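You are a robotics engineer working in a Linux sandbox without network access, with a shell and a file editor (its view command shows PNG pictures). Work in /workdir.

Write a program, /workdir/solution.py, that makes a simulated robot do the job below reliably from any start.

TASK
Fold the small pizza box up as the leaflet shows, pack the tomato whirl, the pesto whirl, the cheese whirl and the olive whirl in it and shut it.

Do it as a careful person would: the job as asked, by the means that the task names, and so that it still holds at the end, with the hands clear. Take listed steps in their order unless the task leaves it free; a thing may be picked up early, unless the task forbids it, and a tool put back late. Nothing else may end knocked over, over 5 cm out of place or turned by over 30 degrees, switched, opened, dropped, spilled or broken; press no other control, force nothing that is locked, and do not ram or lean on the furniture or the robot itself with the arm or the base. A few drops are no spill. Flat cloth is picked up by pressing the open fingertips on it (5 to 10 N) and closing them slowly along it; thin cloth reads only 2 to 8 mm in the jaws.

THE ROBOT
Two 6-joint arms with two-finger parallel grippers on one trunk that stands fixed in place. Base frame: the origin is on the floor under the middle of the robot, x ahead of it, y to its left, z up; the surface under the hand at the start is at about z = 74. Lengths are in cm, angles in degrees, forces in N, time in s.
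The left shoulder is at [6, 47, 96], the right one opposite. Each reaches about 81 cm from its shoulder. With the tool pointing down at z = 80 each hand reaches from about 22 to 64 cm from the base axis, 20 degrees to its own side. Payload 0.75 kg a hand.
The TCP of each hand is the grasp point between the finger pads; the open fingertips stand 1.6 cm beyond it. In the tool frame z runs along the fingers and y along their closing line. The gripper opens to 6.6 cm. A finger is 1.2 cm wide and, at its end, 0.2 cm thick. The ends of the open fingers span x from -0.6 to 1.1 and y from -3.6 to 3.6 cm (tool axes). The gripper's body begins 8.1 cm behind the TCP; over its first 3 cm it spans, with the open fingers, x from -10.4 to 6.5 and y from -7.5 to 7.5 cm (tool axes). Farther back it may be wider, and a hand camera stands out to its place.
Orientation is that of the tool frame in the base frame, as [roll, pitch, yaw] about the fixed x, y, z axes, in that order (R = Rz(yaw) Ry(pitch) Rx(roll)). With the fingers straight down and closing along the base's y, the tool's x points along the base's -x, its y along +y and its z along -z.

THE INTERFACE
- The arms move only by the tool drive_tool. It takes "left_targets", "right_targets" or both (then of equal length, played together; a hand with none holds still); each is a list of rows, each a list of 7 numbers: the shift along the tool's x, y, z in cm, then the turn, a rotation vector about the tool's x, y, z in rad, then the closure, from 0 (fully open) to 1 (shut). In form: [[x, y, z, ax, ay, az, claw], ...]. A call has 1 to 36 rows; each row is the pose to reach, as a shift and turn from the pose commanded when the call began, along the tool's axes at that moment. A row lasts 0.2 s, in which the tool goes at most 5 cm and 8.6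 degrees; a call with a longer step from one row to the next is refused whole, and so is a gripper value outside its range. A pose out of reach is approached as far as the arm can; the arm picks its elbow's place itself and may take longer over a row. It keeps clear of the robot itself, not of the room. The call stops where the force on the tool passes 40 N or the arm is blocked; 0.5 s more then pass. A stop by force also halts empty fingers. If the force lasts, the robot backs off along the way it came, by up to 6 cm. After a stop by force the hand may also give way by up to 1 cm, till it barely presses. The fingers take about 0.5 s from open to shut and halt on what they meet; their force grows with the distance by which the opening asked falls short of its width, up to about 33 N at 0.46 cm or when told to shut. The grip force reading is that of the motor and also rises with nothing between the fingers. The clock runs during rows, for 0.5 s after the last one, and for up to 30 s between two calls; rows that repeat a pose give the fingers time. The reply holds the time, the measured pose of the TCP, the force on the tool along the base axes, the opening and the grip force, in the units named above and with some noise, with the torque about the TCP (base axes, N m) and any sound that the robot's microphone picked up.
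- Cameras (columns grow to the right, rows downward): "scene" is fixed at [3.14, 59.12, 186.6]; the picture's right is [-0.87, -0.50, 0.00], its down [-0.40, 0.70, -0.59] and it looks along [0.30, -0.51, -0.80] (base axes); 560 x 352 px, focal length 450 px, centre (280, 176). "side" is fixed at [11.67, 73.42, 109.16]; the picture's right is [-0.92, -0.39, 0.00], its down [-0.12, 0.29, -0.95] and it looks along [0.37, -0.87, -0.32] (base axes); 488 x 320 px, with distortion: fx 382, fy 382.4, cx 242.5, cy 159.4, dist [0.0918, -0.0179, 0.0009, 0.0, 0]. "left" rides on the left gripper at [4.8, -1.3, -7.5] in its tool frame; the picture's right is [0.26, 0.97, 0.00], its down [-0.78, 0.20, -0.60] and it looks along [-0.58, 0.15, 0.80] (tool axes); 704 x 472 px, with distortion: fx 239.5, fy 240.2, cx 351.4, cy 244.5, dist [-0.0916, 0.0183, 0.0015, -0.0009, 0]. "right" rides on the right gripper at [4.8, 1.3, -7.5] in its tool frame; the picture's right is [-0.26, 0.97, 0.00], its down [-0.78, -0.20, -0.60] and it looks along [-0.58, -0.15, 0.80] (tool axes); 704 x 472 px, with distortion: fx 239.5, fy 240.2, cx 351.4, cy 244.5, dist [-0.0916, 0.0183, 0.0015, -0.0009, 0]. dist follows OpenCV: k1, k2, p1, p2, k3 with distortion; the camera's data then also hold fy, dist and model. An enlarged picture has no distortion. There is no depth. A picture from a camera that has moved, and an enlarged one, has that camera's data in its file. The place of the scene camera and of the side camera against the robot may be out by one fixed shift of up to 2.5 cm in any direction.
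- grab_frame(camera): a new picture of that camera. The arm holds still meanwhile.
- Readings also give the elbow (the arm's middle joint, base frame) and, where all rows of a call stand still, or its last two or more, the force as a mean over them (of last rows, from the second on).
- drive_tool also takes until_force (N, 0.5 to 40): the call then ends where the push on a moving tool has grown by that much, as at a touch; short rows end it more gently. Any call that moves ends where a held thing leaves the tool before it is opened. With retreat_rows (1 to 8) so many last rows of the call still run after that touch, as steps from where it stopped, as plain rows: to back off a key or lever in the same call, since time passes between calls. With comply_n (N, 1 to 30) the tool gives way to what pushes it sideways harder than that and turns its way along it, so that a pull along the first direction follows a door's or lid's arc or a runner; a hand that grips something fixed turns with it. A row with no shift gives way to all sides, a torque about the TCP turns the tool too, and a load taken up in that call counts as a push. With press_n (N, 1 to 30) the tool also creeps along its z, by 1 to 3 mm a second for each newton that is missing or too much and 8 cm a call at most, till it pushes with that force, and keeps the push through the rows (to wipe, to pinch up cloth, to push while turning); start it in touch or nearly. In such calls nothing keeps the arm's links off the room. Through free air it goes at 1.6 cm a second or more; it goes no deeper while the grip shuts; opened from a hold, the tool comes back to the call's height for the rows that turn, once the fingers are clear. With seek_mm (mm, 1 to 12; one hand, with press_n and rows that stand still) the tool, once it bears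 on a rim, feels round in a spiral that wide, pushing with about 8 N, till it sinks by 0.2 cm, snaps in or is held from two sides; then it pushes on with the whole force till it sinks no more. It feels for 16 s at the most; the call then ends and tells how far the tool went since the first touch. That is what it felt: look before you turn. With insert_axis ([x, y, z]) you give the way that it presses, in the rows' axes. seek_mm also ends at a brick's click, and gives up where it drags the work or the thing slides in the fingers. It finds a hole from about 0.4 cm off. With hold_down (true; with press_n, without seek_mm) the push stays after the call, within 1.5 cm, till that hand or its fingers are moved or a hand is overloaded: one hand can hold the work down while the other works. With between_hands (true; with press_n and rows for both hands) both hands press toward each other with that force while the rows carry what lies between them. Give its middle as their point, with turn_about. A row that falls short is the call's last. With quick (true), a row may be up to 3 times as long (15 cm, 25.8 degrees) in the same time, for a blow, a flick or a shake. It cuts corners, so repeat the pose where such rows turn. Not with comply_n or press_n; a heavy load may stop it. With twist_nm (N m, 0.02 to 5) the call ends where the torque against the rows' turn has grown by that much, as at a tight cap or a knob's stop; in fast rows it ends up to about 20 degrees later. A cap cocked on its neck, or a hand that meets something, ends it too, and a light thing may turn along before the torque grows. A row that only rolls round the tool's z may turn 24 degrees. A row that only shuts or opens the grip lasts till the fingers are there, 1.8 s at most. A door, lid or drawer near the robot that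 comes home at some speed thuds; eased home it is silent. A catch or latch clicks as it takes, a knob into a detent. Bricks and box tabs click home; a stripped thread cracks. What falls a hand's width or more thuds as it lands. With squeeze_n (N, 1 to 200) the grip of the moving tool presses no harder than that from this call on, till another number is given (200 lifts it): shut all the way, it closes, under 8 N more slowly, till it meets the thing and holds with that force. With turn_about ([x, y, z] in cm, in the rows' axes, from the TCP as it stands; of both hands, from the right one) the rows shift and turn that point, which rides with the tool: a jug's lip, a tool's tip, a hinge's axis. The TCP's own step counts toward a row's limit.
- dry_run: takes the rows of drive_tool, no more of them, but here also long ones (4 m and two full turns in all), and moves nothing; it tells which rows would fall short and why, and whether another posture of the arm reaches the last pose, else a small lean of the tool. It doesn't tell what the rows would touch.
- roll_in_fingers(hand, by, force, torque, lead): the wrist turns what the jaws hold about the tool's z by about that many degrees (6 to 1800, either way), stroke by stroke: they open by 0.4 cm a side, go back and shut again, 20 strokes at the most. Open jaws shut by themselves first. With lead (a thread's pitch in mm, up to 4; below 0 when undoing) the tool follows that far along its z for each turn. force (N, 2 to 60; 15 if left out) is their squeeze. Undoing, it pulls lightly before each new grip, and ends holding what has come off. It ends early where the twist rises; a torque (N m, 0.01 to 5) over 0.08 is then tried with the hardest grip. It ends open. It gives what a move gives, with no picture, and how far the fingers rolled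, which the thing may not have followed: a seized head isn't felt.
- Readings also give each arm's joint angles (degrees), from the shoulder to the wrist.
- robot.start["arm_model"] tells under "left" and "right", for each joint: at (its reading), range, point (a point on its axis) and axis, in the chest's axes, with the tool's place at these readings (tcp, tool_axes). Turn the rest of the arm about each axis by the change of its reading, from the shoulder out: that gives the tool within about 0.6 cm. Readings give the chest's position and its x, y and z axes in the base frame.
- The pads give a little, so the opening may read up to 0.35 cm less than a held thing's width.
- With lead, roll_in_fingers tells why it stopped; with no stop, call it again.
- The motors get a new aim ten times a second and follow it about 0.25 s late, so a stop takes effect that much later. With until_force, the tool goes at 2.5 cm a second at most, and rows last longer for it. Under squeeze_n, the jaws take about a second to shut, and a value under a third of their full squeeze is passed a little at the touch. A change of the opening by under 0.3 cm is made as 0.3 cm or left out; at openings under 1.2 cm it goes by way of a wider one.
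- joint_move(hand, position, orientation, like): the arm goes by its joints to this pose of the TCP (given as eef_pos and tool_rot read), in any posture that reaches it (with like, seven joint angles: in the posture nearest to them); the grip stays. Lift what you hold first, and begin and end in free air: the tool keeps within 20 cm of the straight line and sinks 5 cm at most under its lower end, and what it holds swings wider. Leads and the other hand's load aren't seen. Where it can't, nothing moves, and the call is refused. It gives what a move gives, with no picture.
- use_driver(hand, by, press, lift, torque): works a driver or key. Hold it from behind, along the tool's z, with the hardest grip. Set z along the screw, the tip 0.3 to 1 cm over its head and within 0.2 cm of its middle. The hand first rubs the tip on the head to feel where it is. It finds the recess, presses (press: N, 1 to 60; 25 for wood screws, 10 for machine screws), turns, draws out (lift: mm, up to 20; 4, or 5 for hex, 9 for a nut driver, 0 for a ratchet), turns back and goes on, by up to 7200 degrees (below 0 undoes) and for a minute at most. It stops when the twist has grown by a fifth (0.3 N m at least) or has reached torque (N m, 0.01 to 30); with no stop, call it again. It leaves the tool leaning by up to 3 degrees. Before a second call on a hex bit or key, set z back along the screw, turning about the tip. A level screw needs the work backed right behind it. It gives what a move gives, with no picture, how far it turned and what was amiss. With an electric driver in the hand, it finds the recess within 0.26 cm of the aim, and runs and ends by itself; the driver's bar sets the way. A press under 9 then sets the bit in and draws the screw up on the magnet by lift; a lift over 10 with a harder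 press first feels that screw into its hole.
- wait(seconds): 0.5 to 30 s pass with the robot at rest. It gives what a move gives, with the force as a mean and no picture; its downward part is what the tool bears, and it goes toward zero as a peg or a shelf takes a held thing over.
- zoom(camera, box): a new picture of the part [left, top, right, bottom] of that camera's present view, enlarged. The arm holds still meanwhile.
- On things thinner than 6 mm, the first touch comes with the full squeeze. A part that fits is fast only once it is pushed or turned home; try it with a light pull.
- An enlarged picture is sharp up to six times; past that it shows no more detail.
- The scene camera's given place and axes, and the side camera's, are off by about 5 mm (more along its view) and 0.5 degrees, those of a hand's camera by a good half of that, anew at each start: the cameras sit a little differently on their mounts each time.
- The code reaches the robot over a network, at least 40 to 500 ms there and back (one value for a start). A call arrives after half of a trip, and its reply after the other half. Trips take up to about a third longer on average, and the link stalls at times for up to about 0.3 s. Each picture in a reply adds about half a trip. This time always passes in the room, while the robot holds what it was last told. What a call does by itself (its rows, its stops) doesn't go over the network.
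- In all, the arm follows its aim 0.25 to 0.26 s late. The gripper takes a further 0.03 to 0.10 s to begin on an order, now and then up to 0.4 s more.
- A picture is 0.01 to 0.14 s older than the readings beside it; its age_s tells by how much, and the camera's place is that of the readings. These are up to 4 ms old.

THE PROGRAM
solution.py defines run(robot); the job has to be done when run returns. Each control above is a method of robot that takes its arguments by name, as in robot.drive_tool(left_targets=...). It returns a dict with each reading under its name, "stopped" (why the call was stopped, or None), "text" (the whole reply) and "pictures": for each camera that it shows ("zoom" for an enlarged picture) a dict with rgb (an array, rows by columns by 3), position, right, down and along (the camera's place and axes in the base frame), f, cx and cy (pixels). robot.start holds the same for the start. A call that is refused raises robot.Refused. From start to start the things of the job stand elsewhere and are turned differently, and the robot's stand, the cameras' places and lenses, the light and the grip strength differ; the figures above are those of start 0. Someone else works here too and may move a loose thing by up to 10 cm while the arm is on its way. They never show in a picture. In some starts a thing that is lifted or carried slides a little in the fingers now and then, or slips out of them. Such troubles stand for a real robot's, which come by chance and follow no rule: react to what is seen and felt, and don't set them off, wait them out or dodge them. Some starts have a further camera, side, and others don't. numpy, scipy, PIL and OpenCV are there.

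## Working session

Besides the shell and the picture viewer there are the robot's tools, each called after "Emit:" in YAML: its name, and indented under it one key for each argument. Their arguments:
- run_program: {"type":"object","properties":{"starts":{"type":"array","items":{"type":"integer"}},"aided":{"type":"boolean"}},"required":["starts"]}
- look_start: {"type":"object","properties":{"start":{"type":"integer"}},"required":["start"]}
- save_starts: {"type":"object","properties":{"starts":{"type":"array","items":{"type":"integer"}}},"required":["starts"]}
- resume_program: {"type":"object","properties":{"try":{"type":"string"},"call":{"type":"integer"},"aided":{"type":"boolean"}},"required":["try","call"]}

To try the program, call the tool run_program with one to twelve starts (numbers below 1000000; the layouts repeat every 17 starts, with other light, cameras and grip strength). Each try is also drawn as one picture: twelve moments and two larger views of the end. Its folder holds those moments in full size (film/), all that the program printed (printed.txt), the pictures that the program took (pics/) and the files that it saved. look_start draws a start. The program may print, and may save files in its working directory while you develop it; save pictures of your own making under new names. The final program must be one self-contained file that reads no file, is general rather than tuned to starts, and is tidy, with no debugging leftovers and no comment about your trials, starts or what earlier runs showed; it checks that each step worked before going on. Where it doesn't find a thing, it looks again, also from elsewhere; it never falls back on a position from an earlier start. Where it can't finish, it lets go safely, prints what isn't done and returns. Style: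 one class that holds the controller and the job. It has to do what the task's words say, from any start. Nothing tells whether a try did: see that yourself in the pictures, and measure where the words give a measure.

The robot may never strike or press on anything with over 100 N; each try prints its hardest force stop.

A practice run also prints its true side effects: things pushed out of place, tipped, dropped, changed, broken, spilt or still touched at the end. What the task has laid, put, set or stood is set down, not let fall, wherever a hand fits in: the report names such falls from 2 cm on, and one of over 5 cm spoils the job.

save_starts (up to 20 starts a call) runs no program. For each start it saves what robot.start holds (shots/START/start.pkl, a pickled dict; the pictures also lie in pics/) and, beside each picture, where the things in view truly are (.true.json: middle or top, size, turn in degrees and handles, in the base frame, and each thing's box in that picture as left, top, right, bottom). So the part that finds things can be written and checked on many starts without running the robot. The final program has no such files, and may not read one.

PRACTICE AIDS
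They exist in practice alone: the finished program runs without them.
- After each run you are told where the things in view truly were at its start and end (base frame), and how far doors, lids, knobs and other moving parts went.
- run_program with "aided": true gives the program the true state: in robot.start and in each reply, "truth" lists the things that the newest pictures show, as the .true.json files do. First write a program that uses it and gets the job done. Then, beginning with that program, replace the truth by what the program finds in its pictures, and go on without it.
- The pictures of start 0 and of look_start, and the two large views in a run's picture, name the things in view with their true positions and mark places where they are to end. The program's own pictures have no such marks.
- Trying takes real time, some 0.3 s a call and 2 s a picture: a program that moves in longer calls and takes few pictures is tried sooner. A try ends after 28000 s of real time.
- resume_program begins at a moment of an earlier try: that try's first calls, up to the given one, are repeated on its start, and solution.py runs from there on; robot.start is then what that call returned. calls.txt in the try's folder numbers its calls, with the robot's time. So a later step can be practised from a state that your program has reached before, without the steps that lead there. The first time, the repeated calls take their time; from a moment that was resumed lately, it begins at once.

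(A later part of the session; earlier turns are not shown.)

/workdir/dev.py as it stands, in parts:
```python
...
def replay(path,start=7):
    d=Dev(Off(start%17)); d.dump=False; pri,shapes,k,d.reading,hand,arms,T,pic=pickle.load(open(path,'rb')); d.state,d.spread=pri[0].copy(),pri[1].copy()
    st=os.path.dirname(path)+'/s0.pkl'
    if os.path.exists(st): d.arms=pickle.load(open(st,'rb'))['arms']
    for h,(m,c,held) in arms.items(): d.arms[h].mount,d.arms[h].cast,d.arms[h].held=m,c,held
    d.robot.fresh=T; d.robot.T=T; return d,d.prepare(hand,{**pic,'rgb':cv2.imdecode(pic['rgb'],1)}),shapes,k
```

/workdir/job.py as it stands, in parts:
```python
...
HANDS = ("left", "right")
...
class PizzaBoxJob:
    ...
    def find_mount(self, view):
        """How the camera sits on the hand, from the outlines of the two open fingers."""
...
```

```bash
cd /workdir && cat > rl <<'E'
#!/bin/sh
# compact first roll attempt of each start of a run: ./rl RUN
for d in /workdir/runs/$1*/; do echo $d; awk '/== 4/{f=1} /== 5|Trying to roll/{if(f){print; exit}} f' $d/log.txt | python3 -c "
import sys,re
o=[]
for l in sys.stdin:
    if 'click' in l: o.append('CLICK')
    if l.startswith('== 4'): o.append(' '.join(re.findall(r'(?:fr|to|in|rs|ls)=\S+',l))+' >')
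    elif l.startswith(('== 5','Trying')): o.append(l.strip()[-28:])
    elif re.match(r'\s+\d+ (roll_strip|pinch_wall|roll_front|seat_tabs)',l):
        a=l.split('|'); w=a[0].split(); o.append(w[1][0]+('!' if 'STOP' in l else '')+'['+' '.join(re.findall(r'(?:fr|to|in)=\S+|tilt\d+',a[1])).replace('=','')+']')
    elif ' look ' in l and 'fr=' in l: o.append('L('+' '.join(re.findall(r'(?:fr|to|in)=(\S+)',l))+')')
print('  ',' '.join(o))"; done
E
chmod +x rl; ./rl 082
```

```text
/workdir/runs/082_start1/
   rs=79 fr=34 to=1 ls=77 in=18 > L(32/34 4/1 17/18)  the right hand was stopped.
/workdir/runs/082_start10/
   rs=78 ls=77 fr=41 to=2 in=17 > L(39/41 5/2 18/17) r[fr90 to27 in32] r[to53] r[to67 in34] r[to69 in47] r[to76 in71] r[] r[in75] r[fr87 to67 in79 tilt1] p[fr89 to52 in97] p[to50 in100 tilt2] p[to48 in102 tilt2] p[] p[tilt1] p[tilt3] p[tilt5] p[tilt5] p[fr52 to42 in60] L(48/52 43/42 64/60)  tabs aren't in their slots.
/workdir/runs/082_start12/
   rs=77 ls=76 fr=34 to=1 in=15 > L(32/34 3/1 16/15) r[fr64 to-3 in3] r[fr68 in5 tilt1] r[tilt2] r[to-1] r[fr74 to2 in8] r[] r[to6 in18] r[] p[fr67] p[fr65 in20] p[] p[fr67 in17] p[fr70 in13] p[in11] p[fr78 to2 in5] p[fr84 to-2] p![] p[fr45 to1 in10] L(42/45 3/1 16/10) L(45/45 1/1 12/10)  tabs aren't in their slots.
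/workdir/runs/082_start13/
   rs=80 ls=78 fr=36 to=2 in=14 > L(34/34 2/2 13/13) r[fr80 to-8 in-9] r[fr82 to-4 in-7] r[to-2 in-2] r[] r[fr86] r[fr84 to0 in0] r[fr89 to4 in6] r[fr87 to6 in8] p[fr90 to4 in4] p[fr88] p[to2 in2] p[] p[fr86] p[fr84] p[fr82] p[] p![in4] p[fr50 in2] L(48/50 0/1 8/2)  tabs aren't in their slots.
/workdir/runs/082_start14/
   rs=70 ls=77 fr=36 to=4 in=12 > L(34/36 3/4 16/12) r[to2 in9] r[] r[] r[] r[] r[] r[] r[] p[] p[] p[] p[] p[] p[] p[] p[] p[] p[] L(17/15 1/2 13/9)  tabs aren't in their slots.
/workdir/runs/082_start15/
   rs=77 fr=35 ls=77 to=3 in=18 > L(35/35 3/2 15/18) r[fr69 to-2 in6] r[fr65 in9] r[fr62] r[fr64] r[fr73 to1 in12] r[] r[to5 in21] r[fr66 in25] p[fr63 to7] p[] p[fr65 in22] p[fr67 to5 in19] p[fr70 in15] p[to3 in12] p[fr72 in10] p[] p[] p![to1 tilt1] : the left hand was stopped.
/workdir/runs/082_start2/
   rs=76 ls=76 fr=34 to=4 in=15 > L(32/33 4/4 17/15) r[fr26 to11 in136] r[fr24 in139] r[fr21] r[fr18] r[to9 in143] r[fr16 in152] r[fr4 to13 in155] r[] p[fr6] p[] p[fr14 to4 in93] p[] p[] p[] p[] p[] p[] p[to2 in80] L(41/14 10/2 34/80) isn't where it was expected.
/workdir/runs/082_start4/
   rs=77 fr=33 to=2 in=17 ls=77 > L(31/33 4/2 18/17) r[fr81 to-7 in-12] r[fr83 to-4 in-7] r[to-2 in-3] r[fr81] r[fr83 to1 in1] r[] r[fr85 to4 in7] r[] p[] p[in5] p[] p[in3] p[] p[to1] p[fr82] p[fr85 to-1 in-1] p![fr88 in-4] p[fr49 to1 in2] L(47/49 0/1 8/2) L(47/49 0/1 10/2)  tabs aren't in their slots.
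/workdir/runs/082_start5/
   rs=77 fr=41 to=3 ls=75 in=15 > L(39/40 3/2 16/15) r[fr91 to28 in27] r[to59] r[to70 in32] r[] r[to98 in45] r[in48] r[in57] r[fr88 to96 in53] p[in61 tilt1] p[to81 in79 tilt2] p[to84 in81 tilt2] p[to80 in87 tilt1] p[to74 in96 tilt1] p[fr90 to71 in104 tilt1] p[to69 in109] p[to71 tilt1] p[to77 in103] p[in101] L(89/90 82/78 95/101) CLICK s[to90 in89] s[] L(89/89 82/90 95/89) in=89 lfe=90 @=37.7,19.4,179
/workdir/runs/082_start6/
   rs=77 ls=75 fr=36 to=6 in=11 > L(33/33 2/6 14/11) r[fr58 to2 in19] r[fr62 to4] r[fr55] r[fr59] r[fr67] r[] r[fr65 to7 in25] r[fr57 in29] p[fr62 in27] p[in25] p[fr65 in21] p[in19] p[fr68 in14] p[to5 in12] p[] p[fr70 in10] p[fr67 to7 in12] p[fr34 in25] L(36/34 6/7 22/25) L(36/34 6/7 23/25)  tabs aren't in their slots.
```

```bash
cd /workdir && for n in 10 5 1; do echo START $n; awk '/== 4/{f=1} /== 5|Trying to roll|pinch_wall/{if(f)exit} f' runs/082_start$n/log.txt | grep -v 'SAVED' | cut -c1-150 | tail -19; done
```

```text
START 10
== 4 fold in the back ears: ok t=516 | rbe=82 rs=78 lbe=83 ls=77 fr=41 to=2 lfe=81 rfe=84 in=17 @=35.8,19.1,181
 255 look l ok 73/143 [73, 73, 36, 25, 42] box 36.0,18.7,180 e(0.2,-0.4,-1) fr=39/41 to=5/2 in=18/17
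 257 look r ok 63/133  box 36.1,18.8,180 e(0.3,-0.3,-1) 
   260 hold_sides r at 0.0,3.3,4.5 e 0.0,-0.1,-0.1 w6.6/6.6 g0 F-8,-12,9 | 
   261 hold_sides r at 0.1,3.3,4.4 e 0.1,-0.0,-0.1 w6.5/6.6 g0 F6,8,15 | 
   262 hold_sides r at 0.1,3.5,4.1 e 0.1,0.2,-0.2 w5.4/5.6 g0 F4,5,18 | rbe=78 rs=88 lbe=79 ls=86
   263 hold_sides r at 0.1,3.6,3.6 e 0.1,0.3,-0.3 w4.6/4.7 g0 F1,-3,23 | rbe=76 rs=92 lbe=77 ls=92 fr=39 lfe=88 rfe=89
   264 hold_sides r at 0.2,3.6,3.6 e 0.2,0.3,-0.1 w4.1/4.0 g4 F-7,-12,26 | 
 265 look l ok 62/121  box 36.2,18.9,180 e(0.4,-0.2,-1) rbe=84/76
   267 settle l at -0.2,-17.0,6.6 e -0.2,-0.1,-0.0 w3.2/3.2 g0 F-4,-1,-8 | lbe=79
   269 roll_strip l at -0.1,-8.5,5.1 e -0.1,-0.5,0.1 w3.5/3.4 g0 F7,7,-5 | rbe=78 fr=90 to=27 lfe=90 in=32
   270 roll_strip l at -0.2,-7.8,4.9 e -0.2,-0.1,0.3 w2.9/2.9 g0 F-4,4,-1 | to=53
   271 roll_strip l at -0.2,-7.8,4.7 e -0.2,-0.0,0.5 w2.6/2.5 g1 F-3,4,3 | to=67 in=34
   272 roll_strip l at -0.3,-7.7,4.7 e -0.3,0.3,0.8 w2.1/2.0 g8 F-7,5,10 | to=69 in=47
   273 roll_strip l at 0.1,-7.5,3.2 e 0.1,0.1,-0.2 w2.6/2.5 g1 F-9,5,5 | lbe=81 to=76 in=71
   274 roll_strip l at 0.1,-7.2,2.3 e 0.1,0.2,-0.2 w3.0/3.0 g1 F-6,3,6 | 
   275 roll_strip l at 0.1,-7.4,1.1 e 0.1,0.2,-0.3 w4.0/3.9 g0 F-8,5,4 | in=75
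   276 roll_front r at 0.5,3.4,10.8 e 0.5,0.1,-1.0 w6.6/6.6 g0 F1,4,-7 | rs=88 ls=88 fr=87 to=67 in=79 @=35.8,19.3,180 tilt1
START 5
 279 look r ok 46/130  box 36.6,19.4,180 e(-0.7,0.5,-0) 
   283 hold_sides r at -0.0,2.8,5.2 e -0.0,-0.4,0.6 w6.6/6.6 g0 F-7,-13,10 | rbe=90 rs=79 lbe=87 @=37.3,19.0,180
   284 hold_sides r at -0.2,3.0,5.0 e -0.2,-0.2,0.5 w6.5/6.6 g0 F5,7,17 | rs=81
   285 hold_sides r at 0.1,3.0,4.5 e 0.1,-0.2,0.3 w5.4/5.6 g0 F3,5,20 | rs=88 rfe=84 ls=82 @=37.4,19.0,180
   286 hold_sides r at 0.1,3.1,4.1 e 0.1,-0.1,0.2 w4.6/4.7 g0 F-2,-5,25 | rs=92 rfe=88 lbe=85 ls=90 lfe=86
   287 hold_sides r at 0.2,3.0,4.1 e 0.2,-0.3,0.4 w4.0/4.0 g1 F-7,-12,28 | @=37.6,19.1,179
 288 look l ok 61/124  box 36.8,19.5,180 e(-0.8,0.4,1) 
   289 settle l at 0.0,-16.9,6.5 e 0.0,-0.1,-0.2 w3.2/3.2 g0 F-10,-3,7 | @=37.7,19.1,179
   290 roll_strip l at -0.2,-8.6,5.1 e -0.2,-0.7,0.1 w3.4/3.4 g0 F10,10,-4 | rbe=92 rfe=90 lbe=87 fr=91 to=28 in=27 lfe=90 @=37.8,19.0,179
   291 roll_strip l at -0.2,-8.2,4.8 e -0.2,-0.4,0.2 w3.1/3.0 g1 F-3,5,0 | to=59
   292 roll_strip l at -0.4,-7.8,4.7 e -0.4,0.0,0.5 w2.6/2.5 g2 F-5,4,5 | to=70 in=32
   !! 293 ['stopped in row 5 (left hand): the held thing left the tool; the commanded pose is now the measured one']
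   294 recover r at 0.5,3.0,4.1 e -0.0,0.1,-0.0 w3.9/4.0 g0 F8,12,18 | to=92 ls=92 in=26
   295 roll_strip l at -0.4,-7.7,4.6 e -0.4,0.2,0.6 w2.0/2.0 g1 F-0,0,4 | 
   296 roll_strip l at -0.0,-7.4,3.4 e -0.0,0.2,0.1 w2.4/2.5 g2 F-10,6,6 | to=98 in=45
   297 roll_strip l at 0.0,-7.2,2.5 e 0.0,0.1,0.0 w2.8/3.0 g2 F-7,3,10 | in=48
   298 roll_strip l at 0.1,-7.5,1.3 e 0.1,0.1,-0.1 w4.0/3.9 g0 F-8,7,4 | in=57
   299 roll_front r at -0.0,3.5,11.4 e -0.0,0.3,-0.4 w6.6/6.6 g0 F4,8,-7 | rbe=84 rs=90 lbe=83 fr=88 to=96 ls=90 in=53 @=37.9,19.4,179
   !! 300 ['stopped in row 3 (left hand): the held thing left the tool; the commanded pose is now the measured one']
START 1
== 4 fold in the back ears: ok t=549 | rbe=83 rs=79 lbe=83 rfe=83 fr=34 to=1 ls=77 in=18 lfe=81 @=37.2,19.8,179
 235 look l ok 65/133 [65, 63, 36, 22, 41] box 37.4,20.1,179 e(0.2,0.3,0) fr=32/34 to=4/1 in=17/18
 237 look r ok 57/134  box 37.8,20.5,179 e(0.6,0.7,0) 
   241 hold_sides r at 0.1,3.2,5.0 e 0.1,-0.0,0.4 w6.5/6.6 g0 F-8,-15,13 | 
   242 hold_sides r at 0.2,3.4,4.7 e 0.2,0.1,0.2 w6.5/6.6 g0 F1,2,19 | rs=86 lbe=85 ls=79
   243 hold_sides r at 0.2,3.5,4.3 e 0.2,0.2,0.1 w5.4/5.6 g0 F-5,-8,24 | rs=91 lbe=83 rfe=87 ls=87
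   244 hold_sides r at 0.4,3.4,4.1 e 0.4,0.1,0.2 w4.7/4.7 g0 F-6,-12,28 | fr=32 ls=92 lfe=88 @=37.3,19.8,179
   !! 245 ['stopped in row 3 (right hand): the force on the tool passed its limit at 40 N (the readings are from after the']
   245 hold_sides r STOP at 0.5,3.2,4.2 e 0.0,0.0,0.0 w4.0/4.0 g0 F1,3,1 | lbe=85 ls=90 lfe=85 @=37.5,19.9,179
```

```bash
cd /workdir && cat > fl <<'E'
#!/bin/sh
# compact view of a folding step: ./fl RUN_start FROM TO
awk "/== $2 /{f=1} /== $3 /{if(f){print; exit}} f" /workdir/runs/$1/log.txt | python3 -c "
import sys,re
o=[];last=''
for l in sys.stdin:
    if l.startswith(('==','Trying')): o.append('\n'+l.strip()[:70]+'\n')
    elif ' bring ' in l: o.append('BRING'+l.split('->')[1].strip().replace('  ',' '))
    elif re.match(r'\s+\d+ (prise|bend|let_go)',l):
        a=l.split('|'); w=a[0].split(); t=re.findall(r'(?:[rl][sw]|fl)=(\S+)',a[1])
        if w[1]!=last and w[1]!='let_go': o.append('\n '+w[0]+' '+w[1]+' '+' '.join(re.findall(r'[rl][sw]=|fl=',a[1])))
        last=w[1]; o.append(('=>' if w[1]=='let_go' else '')+('!' if 'STOP' in l else '')+(','.join(t) or '.')+'('+re.search(r' w(\S+?)/',l)[1]+')')
    elif ' look ' in l: o.append('L('+' '.join(re.findall(r'(?:[rl][sw]|fl)=\S+|e\(\S+|FAIL',l))+')'); last=''
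print(' '.join(o))"
E
chmod +x fl; ./fl 082_start5 6 7 | head -34; ./fl 082_start6 6 7 | head -30
```

```text
== 6 square the back ears: ok t=703 | rbe=97 rs=89 rfe=90 lbe=95 fr=89
 BRING[ 39. 14. 180.] L(e(-0.8,0.4,1)) L(e(-0.7,0.5,1)) L(e(-0.6,0.5,1)) 
 356 prise  .(6.6) .(5.4) .(4.8) =>.(6.6) 
Trying to fold the wings: the right hand is held back.
 L(e(-0.6,0.4,0) rw=-0 lw=-0) L(e(-0.7,0.5,-0) lw=1/0) 
 372 prise  .(6.6) 25(6.2) 39(5.9) 52(5.7) 63(5.2) =>30(6.6) L(e(-0.8,0.4,0) rw=30/30) 
 382 prise  .(6.6) 32(6.0) 60(5.3) 85(4.5) 110(3.3) =>56(6.6) L(e(-0.9,0.4,0) rw=55/56) L(e(-1.0,0.4,0)) 
 394 bend  .(6.5) 66(5.4) 91(4.7) 113(3.5) 131(2.8) =>68(6.6) L(e(-0.9,0.4,-0) rw=67/68) 
 403 bend  .(6.5) 81(5.7) 112(4.0) 141(2.8) 170(1.0) =>89(6.6) L(e(-0.9,0.4,-0) rw=86/89) 
 414 bend  .(6.6) 111(4.6) 134(3.5) 151(2.7) 172(0.9) =>95(6.6) L(e(-0.9,0.5,1) rw=92/95) BRING[ 38. 13. 180.] L(e(-0.7,0.4,1)) L(e(-0.8,0.3,1)) L(e(-0.7,0.4,1)) 
 438 prise  .(6.5) .(5.4) .(4.8) =>.(6.6) L(e(-0.7,0.3,-0) lw=-0/0) 
 445 prise  .(6.5) .(5.3) .(4.6) =>.(6.6) L(e(-0.7,0.4,0) lw=-0/0) 
 453 prise  .(6.5) .(5.4) .(4.7) =>.(6.6) L(e(-0.6,0.4,0) lw=-0/0) 
 461 prise  .(6.5) .(5.5) .(4.8) =>.(6.6) BRING[ 38. 13. 180.] L(e(-0.7,0.3,0) lw=5) L(e(-0.7,0.4,0) lw=-0/0) 
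 472 prise  .(6.6) .(5.5) .(4.7) =>.(6.6) BRING[ 38. 13. 180.] L(e(-0.7,0.3,0) lw=4) L(e(-0.7,0.3,0) lw=-0/0) 
 483 prise  .(6.5) .(5.4) .(4.7) =>.(6.5) BRING[ 38. 13. 180.] L(e(-0.6,0.3,0) lw=4) L(e(-0.6,0.3,0) lw=-0/1) 
 496 prise  .(6.5) .(5.5) .(4.8) =>.(6.6) BRING[ 38. 13. 180.] L(e(-0.6,0.3,0) lw=4) L(e(-0.6,0.3,0) lw=-0/0) 
 508 prise  .(6.5) .(5.5) .(4.8) =>.(6.6) BRING[ 38. 13. 180.] L(e(-0.6,0.3,0) lw=4) L(e(-0.6,0.3,0) lw=-0/0) 
 519 prise  .(6.6) .(5.5) .(4.8) =>.(6.6) BRING[ 38. 13. 180.] L(e(-0.6,0.3,1) lw=5) L(e(-0.6,0.3,-0) lw=5) L(e(-0.6,0.3,-0) lw=-0/0) 
 538 prise  .(6.5) .(5.4) .(4.7) =>.(6.6) L(e(-0.5,0.3,-0) lw=-0/0) 
 545 prise  .(6.6) .(5.5) .(4.9) .(4.8) .(4.4) =>.(6.6) L(e(-0.6,0.3,-0) lw=-0/0) 
 555 prise  .(6.5) .(5.5) .(4.7) =>.(6.6) 
Trying to fold the wings: the left wing doesn't stay up.
 L(e(-0.5,0.2,1) rw=92 lw=4) L(e(-0.7,0.2,0) lw=0/0) L(e(-0.7,0.3,0)) 
 569 prise  .(6.6) .(5.4) .(4.7) =>.(6.6) L(e(-0.7,0.2,0) lw=-0/0) 
 576 prise  .(6.5) .(5.4) .(4.7) =>.(6.6) BRING[ 38. 13. 180.] L(e(-0.7,0.3,0) lw=4) L(e(-0.7,0.2,0) lw=-0/0) 
 587 prise  .(6.6) .(5.4) .(4.6) =>.(6.6) BRING[ 38. 13. 180.] L(e(-0.6,0.3,0) lw=4) L(e(-0.6,0.3,1) lw=-0/0) 
 598 prise  .(6.6) .(5.4) .(4.7) =>.(6.5) BRING[ 38. 13. 180.] L(e(-0.6,0.2,1) lw=4) L(e(-0.6,0.2,1) lw=-0/0) 
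 611 prise  .(6.5) .(5.4) .(4.7) =>.(6.6) BRING[ 38. 13. 180.] L(e(-0.5,0.2,1) lw=4) L(e(-0.5,0.2,1) lw=-0/0) 
 622 prise  .(6.5) .(5.5) .(4.8) =>.(6.6) BRING[ 38. 13. 180.] L(e(-0.5,0.3,-0) lw=4) L(e(-0.5,0.2,-0) lw=-0/0) 
 633 prise  .(6.5) .(5.5) .(4.8) =>.(6.5) BRING[ 38. 13. 180.] L(e(-0.5,0.2,-0) lw=5) L(e(-0.5,0.3,0) lw=5) L(e(-0.5,0.2,0) lw=-0/0) 
 653 prise  .(6.5) .(5.4) .(4.7) =>.(6.6) L(e(-0.5,0.2,0) lw=-0/1) 
 661 prise  .(6.5) .(5.5) .(4.7) =>.(6.6) L(e(-0.6,0.2,0) lw=-0/0) 

== 6 square the back ears: ok t=738 | rbe=95 lbe=98 rs=89 ls=89 rfe=90
 BRING[ 39. 15. 180.] L(e(-0.2,-0.3,-1)) L(e(-0.2,-0.3,-1)) L(e(-0.3,-0.5,-1)) 
 396 prise  .(6.6) .(5.4) .(4.7) =>.(6.6) L(e(-0.2,-0.7,-1) rw=2/0) 
 404 prise  .(6.6) .(5.3) .(4.7) =>.(6.6) L(e(-0.2,-0.7,-1) rw=1/0) 
 412 prise  .(6.6) .(5.3) .(4.7) =>.(6.6) L(e(-0.4,-0.7,-1) rw=2/0) 
 419 prise  .(6.6) .(5.3) .(4.5) =>.(6.6) L(e(-0.3,-0.7,-1) rw=1/0) 
 426 prise  .(6.6) .(5.3) .(4.8) .(4.4) =>.(6.6) L(e(-0.3,-0.8,-1) rw=2/0) 
 435 prise  .(6.6) .(5.3) .(4.9) .(4.4) =>.(6.6) L(e(-0.3,-0.7,-1) rw=2/0) 
 444 prise  .(6.6) .(5.3) .(4.6) =>.(6.6) L(e(-0.3,-0.7,-1) rw=2/0) 
 451 prise  .(6.6) .(5.3) .(4.9) .(4.5) =>.(6.6) L(e(-0.4,-0.7,-1) rw=3/0) 
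 460 prise  .(6.6) .(5.3) .(4.8) .(4.5) =>.(6.6) L(e(-0.5,-0.7,-1) rw=3/0) 
 468 prise  .(6.6) 24(6.0) 36(5.8) 49(5.5) 60(5.2) =>28(6.6) L(e(-0.4,-0.7,-1) rw=28/28) 
 477 prise  .(6.6) .(6.4) 54(5.6) 80(4.6) 110(3.3) =>57(6.6) L(e(-0.5,-0.7,-1) rw=56/57) L(e(-0.5,-0.7,-1)) 
 488 bend  .(6.6) 63(5.4) 86(4.8) 109(3.5) 123(2.8) =>65(6.6) 
Trying to fold the wings: the right wing doesn't stay up.
 L(e(-0.4,-0.7,-0) rw=64 lw=-0) L(e(-0.5,-0.7,-0) lw=-0/0) 
 503 bend  .(6.6) 78(5.7) 110(3.9) 137(2.6) 165(1.2) =>86(6.6) L(e(-0.4,-0.7,-0) rw=84/86) 
 512 bend  .(6.6) 96(4.7) 125(3.7) 147(2.6) 172(0.8) =>93(6.6) L(e(-0.5,-0.8,-1) rw=90/93) BRING[ 36. 15. 180.] L(e(-0.3,-0.8,-1)) L(e(-0.4,-0.7,-1)) L(e(-0.4,-0.8,-1)) 
 535 prise  .(6.6) .(5.3) .(4.6) =>.(6.6) L(e(-0.3,-1.0,-1) lw=-0/1) 
 544 prise  .(6.5) 26(6.2) 38(5.9) 18(5.3) =>.(6.6) L(e(-0.3,-1.0,-1) lw=19/18) 
 552 prise  .(6.6) .(6.6) 34(6.3) 51(5.9) 63(5.2) =>30(6.6) L(e(-0.3,-1.0,-1) lw=30/30) 
 562 prise  .(6.6) .(6.5) 56(5.6) 80(4.6) 115(2.9) =>62(6.6) L(e(-0.3,-0.9,-0) lw=59/62) L(e(-0.3,-0.9,-1)) 
 575 bend  .(6.6) 79(5.4) 110(3.8) 142(2.5) 166(1.1) =>87(6.6) L(e(-0.3,-1.0,-1) lw=84/87) 
 585 bend  .(6.6) 103(4.8) 125(4.0) 151(2.6) 172(0.9) =>93(6.6) L(e(-0.3,-1.0,-1) lw=91/93) 
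== 7 fold the wings: ok t=1154 | rbe=94 rw=92 lw=93 lbe=97 rs=89 fl=1 
```

```bash
cd /workdir && cat > ps.py <<'E'
import re,glob,sys,collections
rows=collections.defaultdict(list)
for g in sys.argv[1:]:
  for f in sorted(glob.glob(f'runs/{g}*/log.txt')):
    L=[l for l in open(f) if '!!' not in l and ' settle ' not in l]; ang=collections.defaultdict(int)
    for i,l in enumerate(L):
        m=re.match(r'\s+\d+ prise (\w)( STOP)? at (\S+) e (\S+) w(\S+)/6.6 g\S+ F(\S+)',l)
        if m and ' prise ' not in L[i-1]:
            x,y,z=map(float,m[3].split(',')); p='fl' if y>29 else ('r' if x>0 else 'l')+('w' if y>15 else 's')
            if ang[p]<12:
                j=i; mx=0
                while ' prise ' in L[j]:
                    t=re.search(r' '+p+r'=(\S+)',L[j].split('|')[1]); mx=max(mx,int(t[1]) if t else 0); j+=1
                rows[f.split('/')[1][:3]+'/'+f.split('/')[1][9:],p].append((mx,abs(x) if p!='fl' else y,z,m[4],m[6],bool(m[2])))
        if '|' in l:
            for k,v in re.findall(r' ([rl][sw]|fl)=(-?\d+)',l.split('|')[1]): ang[k]=int(v)
tot=collections.defaultdict(lambda:[0,0,0,0])
for (r,p),v in rows.items():
    tot[p][0]+=sum(a[0]>15 for a in v); tot[p][1]+=len(v); tot[p][2]+=v[0][0]>15; tot[p][3]+=1
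    print(r,p,''.join('+' if a[0]>15 else '!' if a[5] else '-' for a in v)[:14].ljust(14),' '.join(f"[{a[1]} z{a[2]} F{a[4]}]" for a in (v[:1]+v[1:][-1:])))
print(dict(tot))
E
python3 ps.py 074 082 | sort -k2,2 -s
```

```text
{'rs': [17, 20, 16, 18], 'ls': [24, 27, 14, 17], 'rw': [6, 21, 1, 6], 'lw': [5, 63, 1, 6], 'fl': [4, 4, 4, 4]}
074/0 fl +              [31.0 z0.3 F-6,-11,22]
074/3 fl +              [30.9 z0.3 F-10,-10,24]
082/4 fl +              [30.9 z0.5 F-8,-9,26]
082/6 fl +              [30.7 z0.3 F-6,-10,23]
074/0 ls ++             [9.8 z0.3 F12,-7,22] [9.7 z0.3 F10,-5,26]
074/1 ls +              [10.1 z0.3 F12,-6,25]
074/12 ls ++             [9.8 z0.3 F12,-6,25] [9.8 z0.4 F9,-4,24]
074/13 ls +              [9.8 z0.3 F12,-5,22]
074/2 ls +              [10.1 z0.4 F13,-6,24]
074/3 ls -+             [9.7 z0.1 F15,-8,24] [9.9 z0.2 F15,-9,24]
074/6 ls +              [9.7 z0.2 F9,-5,25]
082/1 ls +              [9.8 z0.2 F12,-6,23]
082/10 ls +              [9.9 z0.3 F11,-6,25]
082/12 ls ++             [9.7 z0.2 F9,-4,25] [9.8 z0.3 F10,-5,25]
082/13 ls ++             [9.7 z0.3 F12,-6,22] [9.6 z0.2 F9,-4,23]
082/14 ls -++            [9.7 z0.3 F10,-6,22] [9.8 z0.4 F11,-6,25]
082/15 ls +              [9.6 z0.3 F-10,8,30]
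082/2 ls +              [10.0 z0.3 F14,-8,23]
082/4 ls +              [9.7 z0.4 F11,-7,26]
082/5 ls -++            [9.8 z0.3 F13,-8,22] [10.0 z0.5 F1,1,25]
082/6 ls ++             [9.8 z0.2 F12,-7,22] [9.7 z0.2 F11,-6,23]
074/0 lw -+             [8.8 z0.3 F14,10,25] [8.6 z0.3 F17,13,22]
074/3 lw -+             [8.6 z0.3 F13,10,24] [8.7 z0.3 F13,9,24]
082/12 lw -------------- [9.1 z1.0 F20,16,24] [9.1 z0.9 F16,12,25]
082/4 lw +              [8.7 z0.4 F13,9,26]
082/5 lw -------------- [9.2 z1.2 F16,11,29] [9.1 z1.1 F16,11,28]
082/6 lw -+             [8.6 z0.2 F12,10,23] [8.4 z0.1 F11,10,20]
074/0 rs -+             [9.7 z0.3 F-0,0,25] [9.7 z0.3 F-1,1,27]
074/1 rs +              [9.8 z0.1 F-9,9,20]
074/12 rs +              [9.7 z0.1 F-9,8,21]
074/13 rs +              [9.7 z0.3 F-6,7,22]
074/15 rs !!             [9.5 z0.5 F4,-10,7] [10.4 z1.0 F2,-4,5]
074/2 rs +              [9.7 z0.2 F-12,11,22]
074/3 rs +              [9.7 z0.3 F-2,4,22]
074/6 rs +              [9.9 z0.3 F-10,8,29]
082/1 rs +              [9.7 z0.1 F-9,9,24]
082/10 rs +              [9.7 z0.4 F-9,10,27]
082/12 rs +              [9.6 z0.1 F-8,7,22]
082/13 rs +              [9.7 z0.3 F-6,7,21]
082/14 rs +              [10.1 z0.3 F-14,9,31]
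082/15 rs +              [9.7 z0.3 F-8,7,24]
082/2 rs +              [9.8 z0.2 F-13,10,24]
082/4 rs +              [10.1 z0.4 F-10,8,28]
082/5 rs +              [9.7 z0.4 F-9,9,25]
082/6 rs +              [9.6 z0.3 F-10,8,28]
074/0 rw -+             [8.4 z0.2 F-8,-13,24] [8.3 z0.2 F-4,-11,20]
074/3 rw +              [8.4 z0.3 F-7,-11,23]
082/12 rw -+             [9.0 z0.7 F-15,-15,33] [8.3 z0.5 F-10,-14,26]
082/4 rw ---+           [8.3 z0.4 F-5,-10,21] [8.3 z0.4 F-5,-9,22]
082/5 rw -+             [9.0 z0.9 F-14,-16,34] [8.7 z1.0 F-14,-15,31]
082/6 rw ---------+     [8.3 z0.4 F-7,-9,22] [8.3 z0.2 F-8,-10,20]
```

```bash
cd /workdir && cat > t2.py <<'E'
from dev import *
import glob
for st in (5,12,1,6):
    fs=sorted(glob.glob(f'runs/082_start{st}/v*.pk')); c={'left':0,'right':0}
    A=pickle.load(open(f'runs/082_start{st}/s0.pkl','rb'))['arms']
    for h in HANDS:
        print(st,h,'used',A[h].mount)
        sel=[f for f in fs if pickle.load(open(f,'rb'))[4]==h]
        for f in sel[:: max(1,len(sel)//4)][:4] if h=='right' else sel[1:8:6]:
            d,v,sh,k=replay(f,st); s,m=d.find_mount(v); print('     ',f[-7:],f'gap {v.gap:.2f} {s:.2f}',m)
E
python3 t2.py
```

```text
5 left used [ 0.03 -0.02 -0.46  0.08  0.03 -0.15]
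      v007.pk gap 6.60 0.90 [ 0.06 -0.02 -0.54  0.04  0.02 -0.12]
      v049.pk gap 6.60 0.79 [ 0.05 -0.09 -0.44  0.12  0.04 -0.21]
5 right used [-0.47 -0.3   0.64  0.27  0.02 -0.65]
      v182.pk gap 6.60 0.86 [-0.27  0.01 -0.21  0.1  -0.   -0.15]
      v436.pk gap 6.59 0.73 [-0.18 -0.14 -0.26 -0.05 -0.01  0.15]
      v565.pk gap 6.60 0.43 [-0.08 -0.08  0.36 -0.   -0.02 -0.01]
      v685.pk gap 6.59 0.77 [-0.24 -0.08 -0.17 -0.01  0.03  0.02]
12 left used [ 0.08  0.03  0.3   0.01  0.04 -0.  ]
      v007.pk gap 6.60 0.90 [0.01 0.06 0.33 0.   0.03 0.02]
      v036.pk gap 6.60 0.80 [ 0.03  0.04  0.33  0.06  0.03 -0.05]
12 right used [-0.07 -0.09  0.67  0.25  0.01 -0.64]
      1010.pk gap 6.58 0.45 [ 0.14  0.3   0.37 -0.09  0.01 -0.  ]
      v450.pk gap 6.60 0.61 [ 0.12  0.35  0.01 -0.07 -0.    0.04]
      v655.pk gap 6.57 0.74 [ 0.13  0.3  -0.01 -0.08  0.02  0.06]
      v820.pk gap 6.60 0.74 [ 0.14  0.29  0.03 -0.11 -0.    0.08]
1 left used [-0.33  0.06 -0.03 -0.1  -0.02  0.18]
      v007.pk gap 6.59 0.83 [-0.22  0.02  0.04 -0.13 -0.07  0.19]
      v047.pk gap 6.57 0.77 [-0.31 -0.03  0.08 -0.06  0.06  0.1 ]
1 right used [-0.25 -0.59  1.17  0.25  0.06 -0.47]
      v143.pk gap 6.59 0.90 [-0.06 -0.25  0.32 -0.06  0.11  0.12]
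      v183.pk gap 6.59 0.89 [-0.13 -0.25  0.37 -0.15  0.08  0.3 ]
      v237.pk gap 6.59 0.66 [-0.01 -0.26  0.31 -0.05  0.09  0.17]
      v303.pk gap 6.59 0.71 [-0.   -0.14  0.3  -0.05  0.1   0.13]
6 left used [ 0.41 -0.05 -0.3   0.12  0.02 -0.19]
      v007.pk gap 6.60 0.76 [ 0.45 -0.05 -0.26  0.02  0.01 -0.02]
      v040.pk gap 6.60 0.66 [ 0.15  0.34  0.59 -0.3   0.04  0.51]
6 right used [-0.37 -0.04  0.28  0.03  0.03 -0.08]
      v191.pk gap 6.60 0.91 [-0.36 -0.11  0.28  0.07 -0.03 -0.14]
      v441.pk gap 6.56 0.81 [-0.46 -0.14  0.29 -0.01  0.01 -0.02]
      v540.pk gap 6.56 0.72 [-0.41 -0.11  0.32 -0.03  0.03  0.04]
      v633.pk gap 6.60 0.46 [-0.34 -0.09  0.61 -0.07 -0.03  0.06]
```

```bash
cd /workdir && awk '/== 6 /{f=1} f' runs/082_start6/log.txt | sed -n '12,26p;60,72p' | cut -c1-140; echo; awk '/== 0 /{f=1} f' runs/082_start6/log.txt | grep -m1 -B3 -A5 ' prise ' | cut -c1-140
```

```text
   397 prise r at 8.5,24.0,0.9 e 0.3,-0.0,-0.2 w5.4/5.4 g0 F-9,-8,16 | 
   398 prise r at 8.1,24.0,1.2 e 0.0,-0.0,-0.1 w4.7/4.8 g0 F-11,-9,18 | 
   399 let_go r at 8.9,23.9,7.1 e 0.0,-0.1,0.1 w6.6/6.6 g0 F0,-0,-8 | @=39.6,15.4,181
 401 look r ok 68/132  box 39.4,14.7,180 e(-0.2,-0.7,-1) rw=2/0
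   404 prise r at 8.4,24.0,0.4 e 0.1,0.0,0.1 w6.6/6.6 g0 F-6,-9,20 | @=39.7,15.4,181
   405 prise r at 8.5,24.0,0.9 e 0.3,0.0,-0.2 w5.3/5.4 g0 F-10,-10,18 | 
   406 prise r at 8.2,24.1,1.2 e 0.1,0.1,-0.2 w4.7/4.7 g0 F-9,-7,17 | @=39.6,15.4,181
   407 let_go r at 8.9,24.0,7.0 e -0.1,-0.0,0.0 w6.6/6.6 g0 F-0,-2,-9 | @=39.8,15.4,181
 409 look r ok 69/133  box 39.6,14.7,180 e(-0.2,-0.7,-1) rw=1/0
   412 prise r at 8.3,24.0,0.4 e 0.0,0.0,0.2 w6.6/6.6 g0 F-8,-10,22 | @=39.9,15.4,181
   413 prise r at 8.5,24.0,0.9 e 0.3,0.0,-0.2 w5.3/5.4 g0 F-9,-8,18 | 
   414 prise r at 8.2,24.0,1.2 e 0.1,0.0,-0.1 w4.7/4.7 g0 F-9,-8,18 | @=39.8,15.4,181
   415 let_go r at 8.9,23.9,6.9 e -0.1,-0.1,-0.1 w6.6/6.6 g0 F-0,-2,-9 | @=40.1,15.4,181
 417 look r ok 70/132  box 39.7,14.7,180 e(-0.4,-0.7,-1) rw=2/0
   419 prise r at 8.2,24.0,0.4 e -0.1,0.0,0.2 w6.6/6.6 g0 F-5,-8,21 | 
   468 prise r at 8.3,24.0,0.2 e 0.1,-0.0,-0.0 w6.6/6.6 g0 F-8,-10,20 | 
   469 prise r at 8.4,23.9,1.0 e 0.2,-0.1,-0.1 w6.0/5.4 g7 F-12,-10,19 | rw=24
   470 prise r at 8.2,23.9,1.4 e 0.2,-0.1,0.0 w5.8/5.3 g6 F-10,-8,19 | rw=36
   471 prise r at 7.8,23.9,1.8 e 0.2,-0.1,0.0 w5.5/5.1 g7 F-5,-2,21 | rw=49
   472 prise r at 7.6,23.9,2.1 e 0.2,-0.1,0.0 w5.2/4.9 g6 F-16,-12,21 | rw=60
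   473 let_go r at 8.7,24.1,6.9 e 0.1,0.1,-0.1 w6.6/6.6 g0 F8,12,-6 | rw=28 @=41.2,15.0,182
 475 look r ok 70/144  box 40.8,14.3,181 e(-0.4,-0.7,-1) rw=28/28
   477 prise r at 8.0,23.9,0.2 e -0.2,-0.1,-0.1 w6.6/6.6 g0 F6,10,18 | 
   478 prise r at 8.0,23.9,0.2 e -0.2,-0.1,-0.1 w6.4/4.6 g8 F8,11,18 | @=41.1,15.0,182
   479 prise r at 7.8,23.9,1.0 e -0.1,-0.1,-0.1 w5.6/5.5 g7 F-7,-6,16 | rw=54
   480 prise r at 7.2,23.9,1.5 e -0.0,-0.1,-0.1 w4.6/4.6 g2 F-12,-9,18 | rw=80
   481 prise r at 6.4,23.9,1.6 e 0.0,-0.1,-0.1 w3.3/3.4 g0 F-17,-12,18 | rw=110
   482 let_go r at 8.4,24.0,7.1 e 0.1,0.0,0.1 w6.6/6.6 g0 F9,11,-5 | rw=57 @=41.3,15.0,182

   26 drag l at -0.2,0.6,8.5 e -0.1,0.1,0.1 w6.6/6.6 g0 F0,1,-7 | @=39.3,18.5,154
 28 look l ok 53/95  box 39.0,18.1,154 e(-0.3,-0.4,0) 
 30 look l ok 73/134  box 38.9,18.1,154 e(-0.4,-0.4,0) 
   33 prise l at 9.6,-2.0,0.3 e 0.0,-0.0,0.1 w6.6/6.6 g0 F-10,8,28 | @=39.4,18.4,154
   34 prise l at 9.6,-2.0,1.1 e 0.1,-0.0,0.1 w6.2/5.4 g9 F-11,9,23 | rs=21 @=39.4,18.3,154
   35 prise l at 9.3,-2.0,1.6 e 0.0,0.0,0.2 w6.0/5.4 g5 F-11,7,22 | rs=32
   36 prise l at 9.0,-1.9,2.0 e 0.0,0.1,0.1 w5.8/5.4 g9 F-12,8,24 | rs=43
   37 prise l at 8.7,-1.9,2.3 e 0.0,0.1,0.1 w5.6/5.4 g6 F-13,9,24 | rs=54
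   38 let_go l at 9.7,-2.1,7.0 e -0.1,-0.1,0.0 w6.6/6.6 g0 F8,-6,-6 | rs=20 @=40.5,17.7,153
```

View /workdir/runs/082_start6/v441.jpg

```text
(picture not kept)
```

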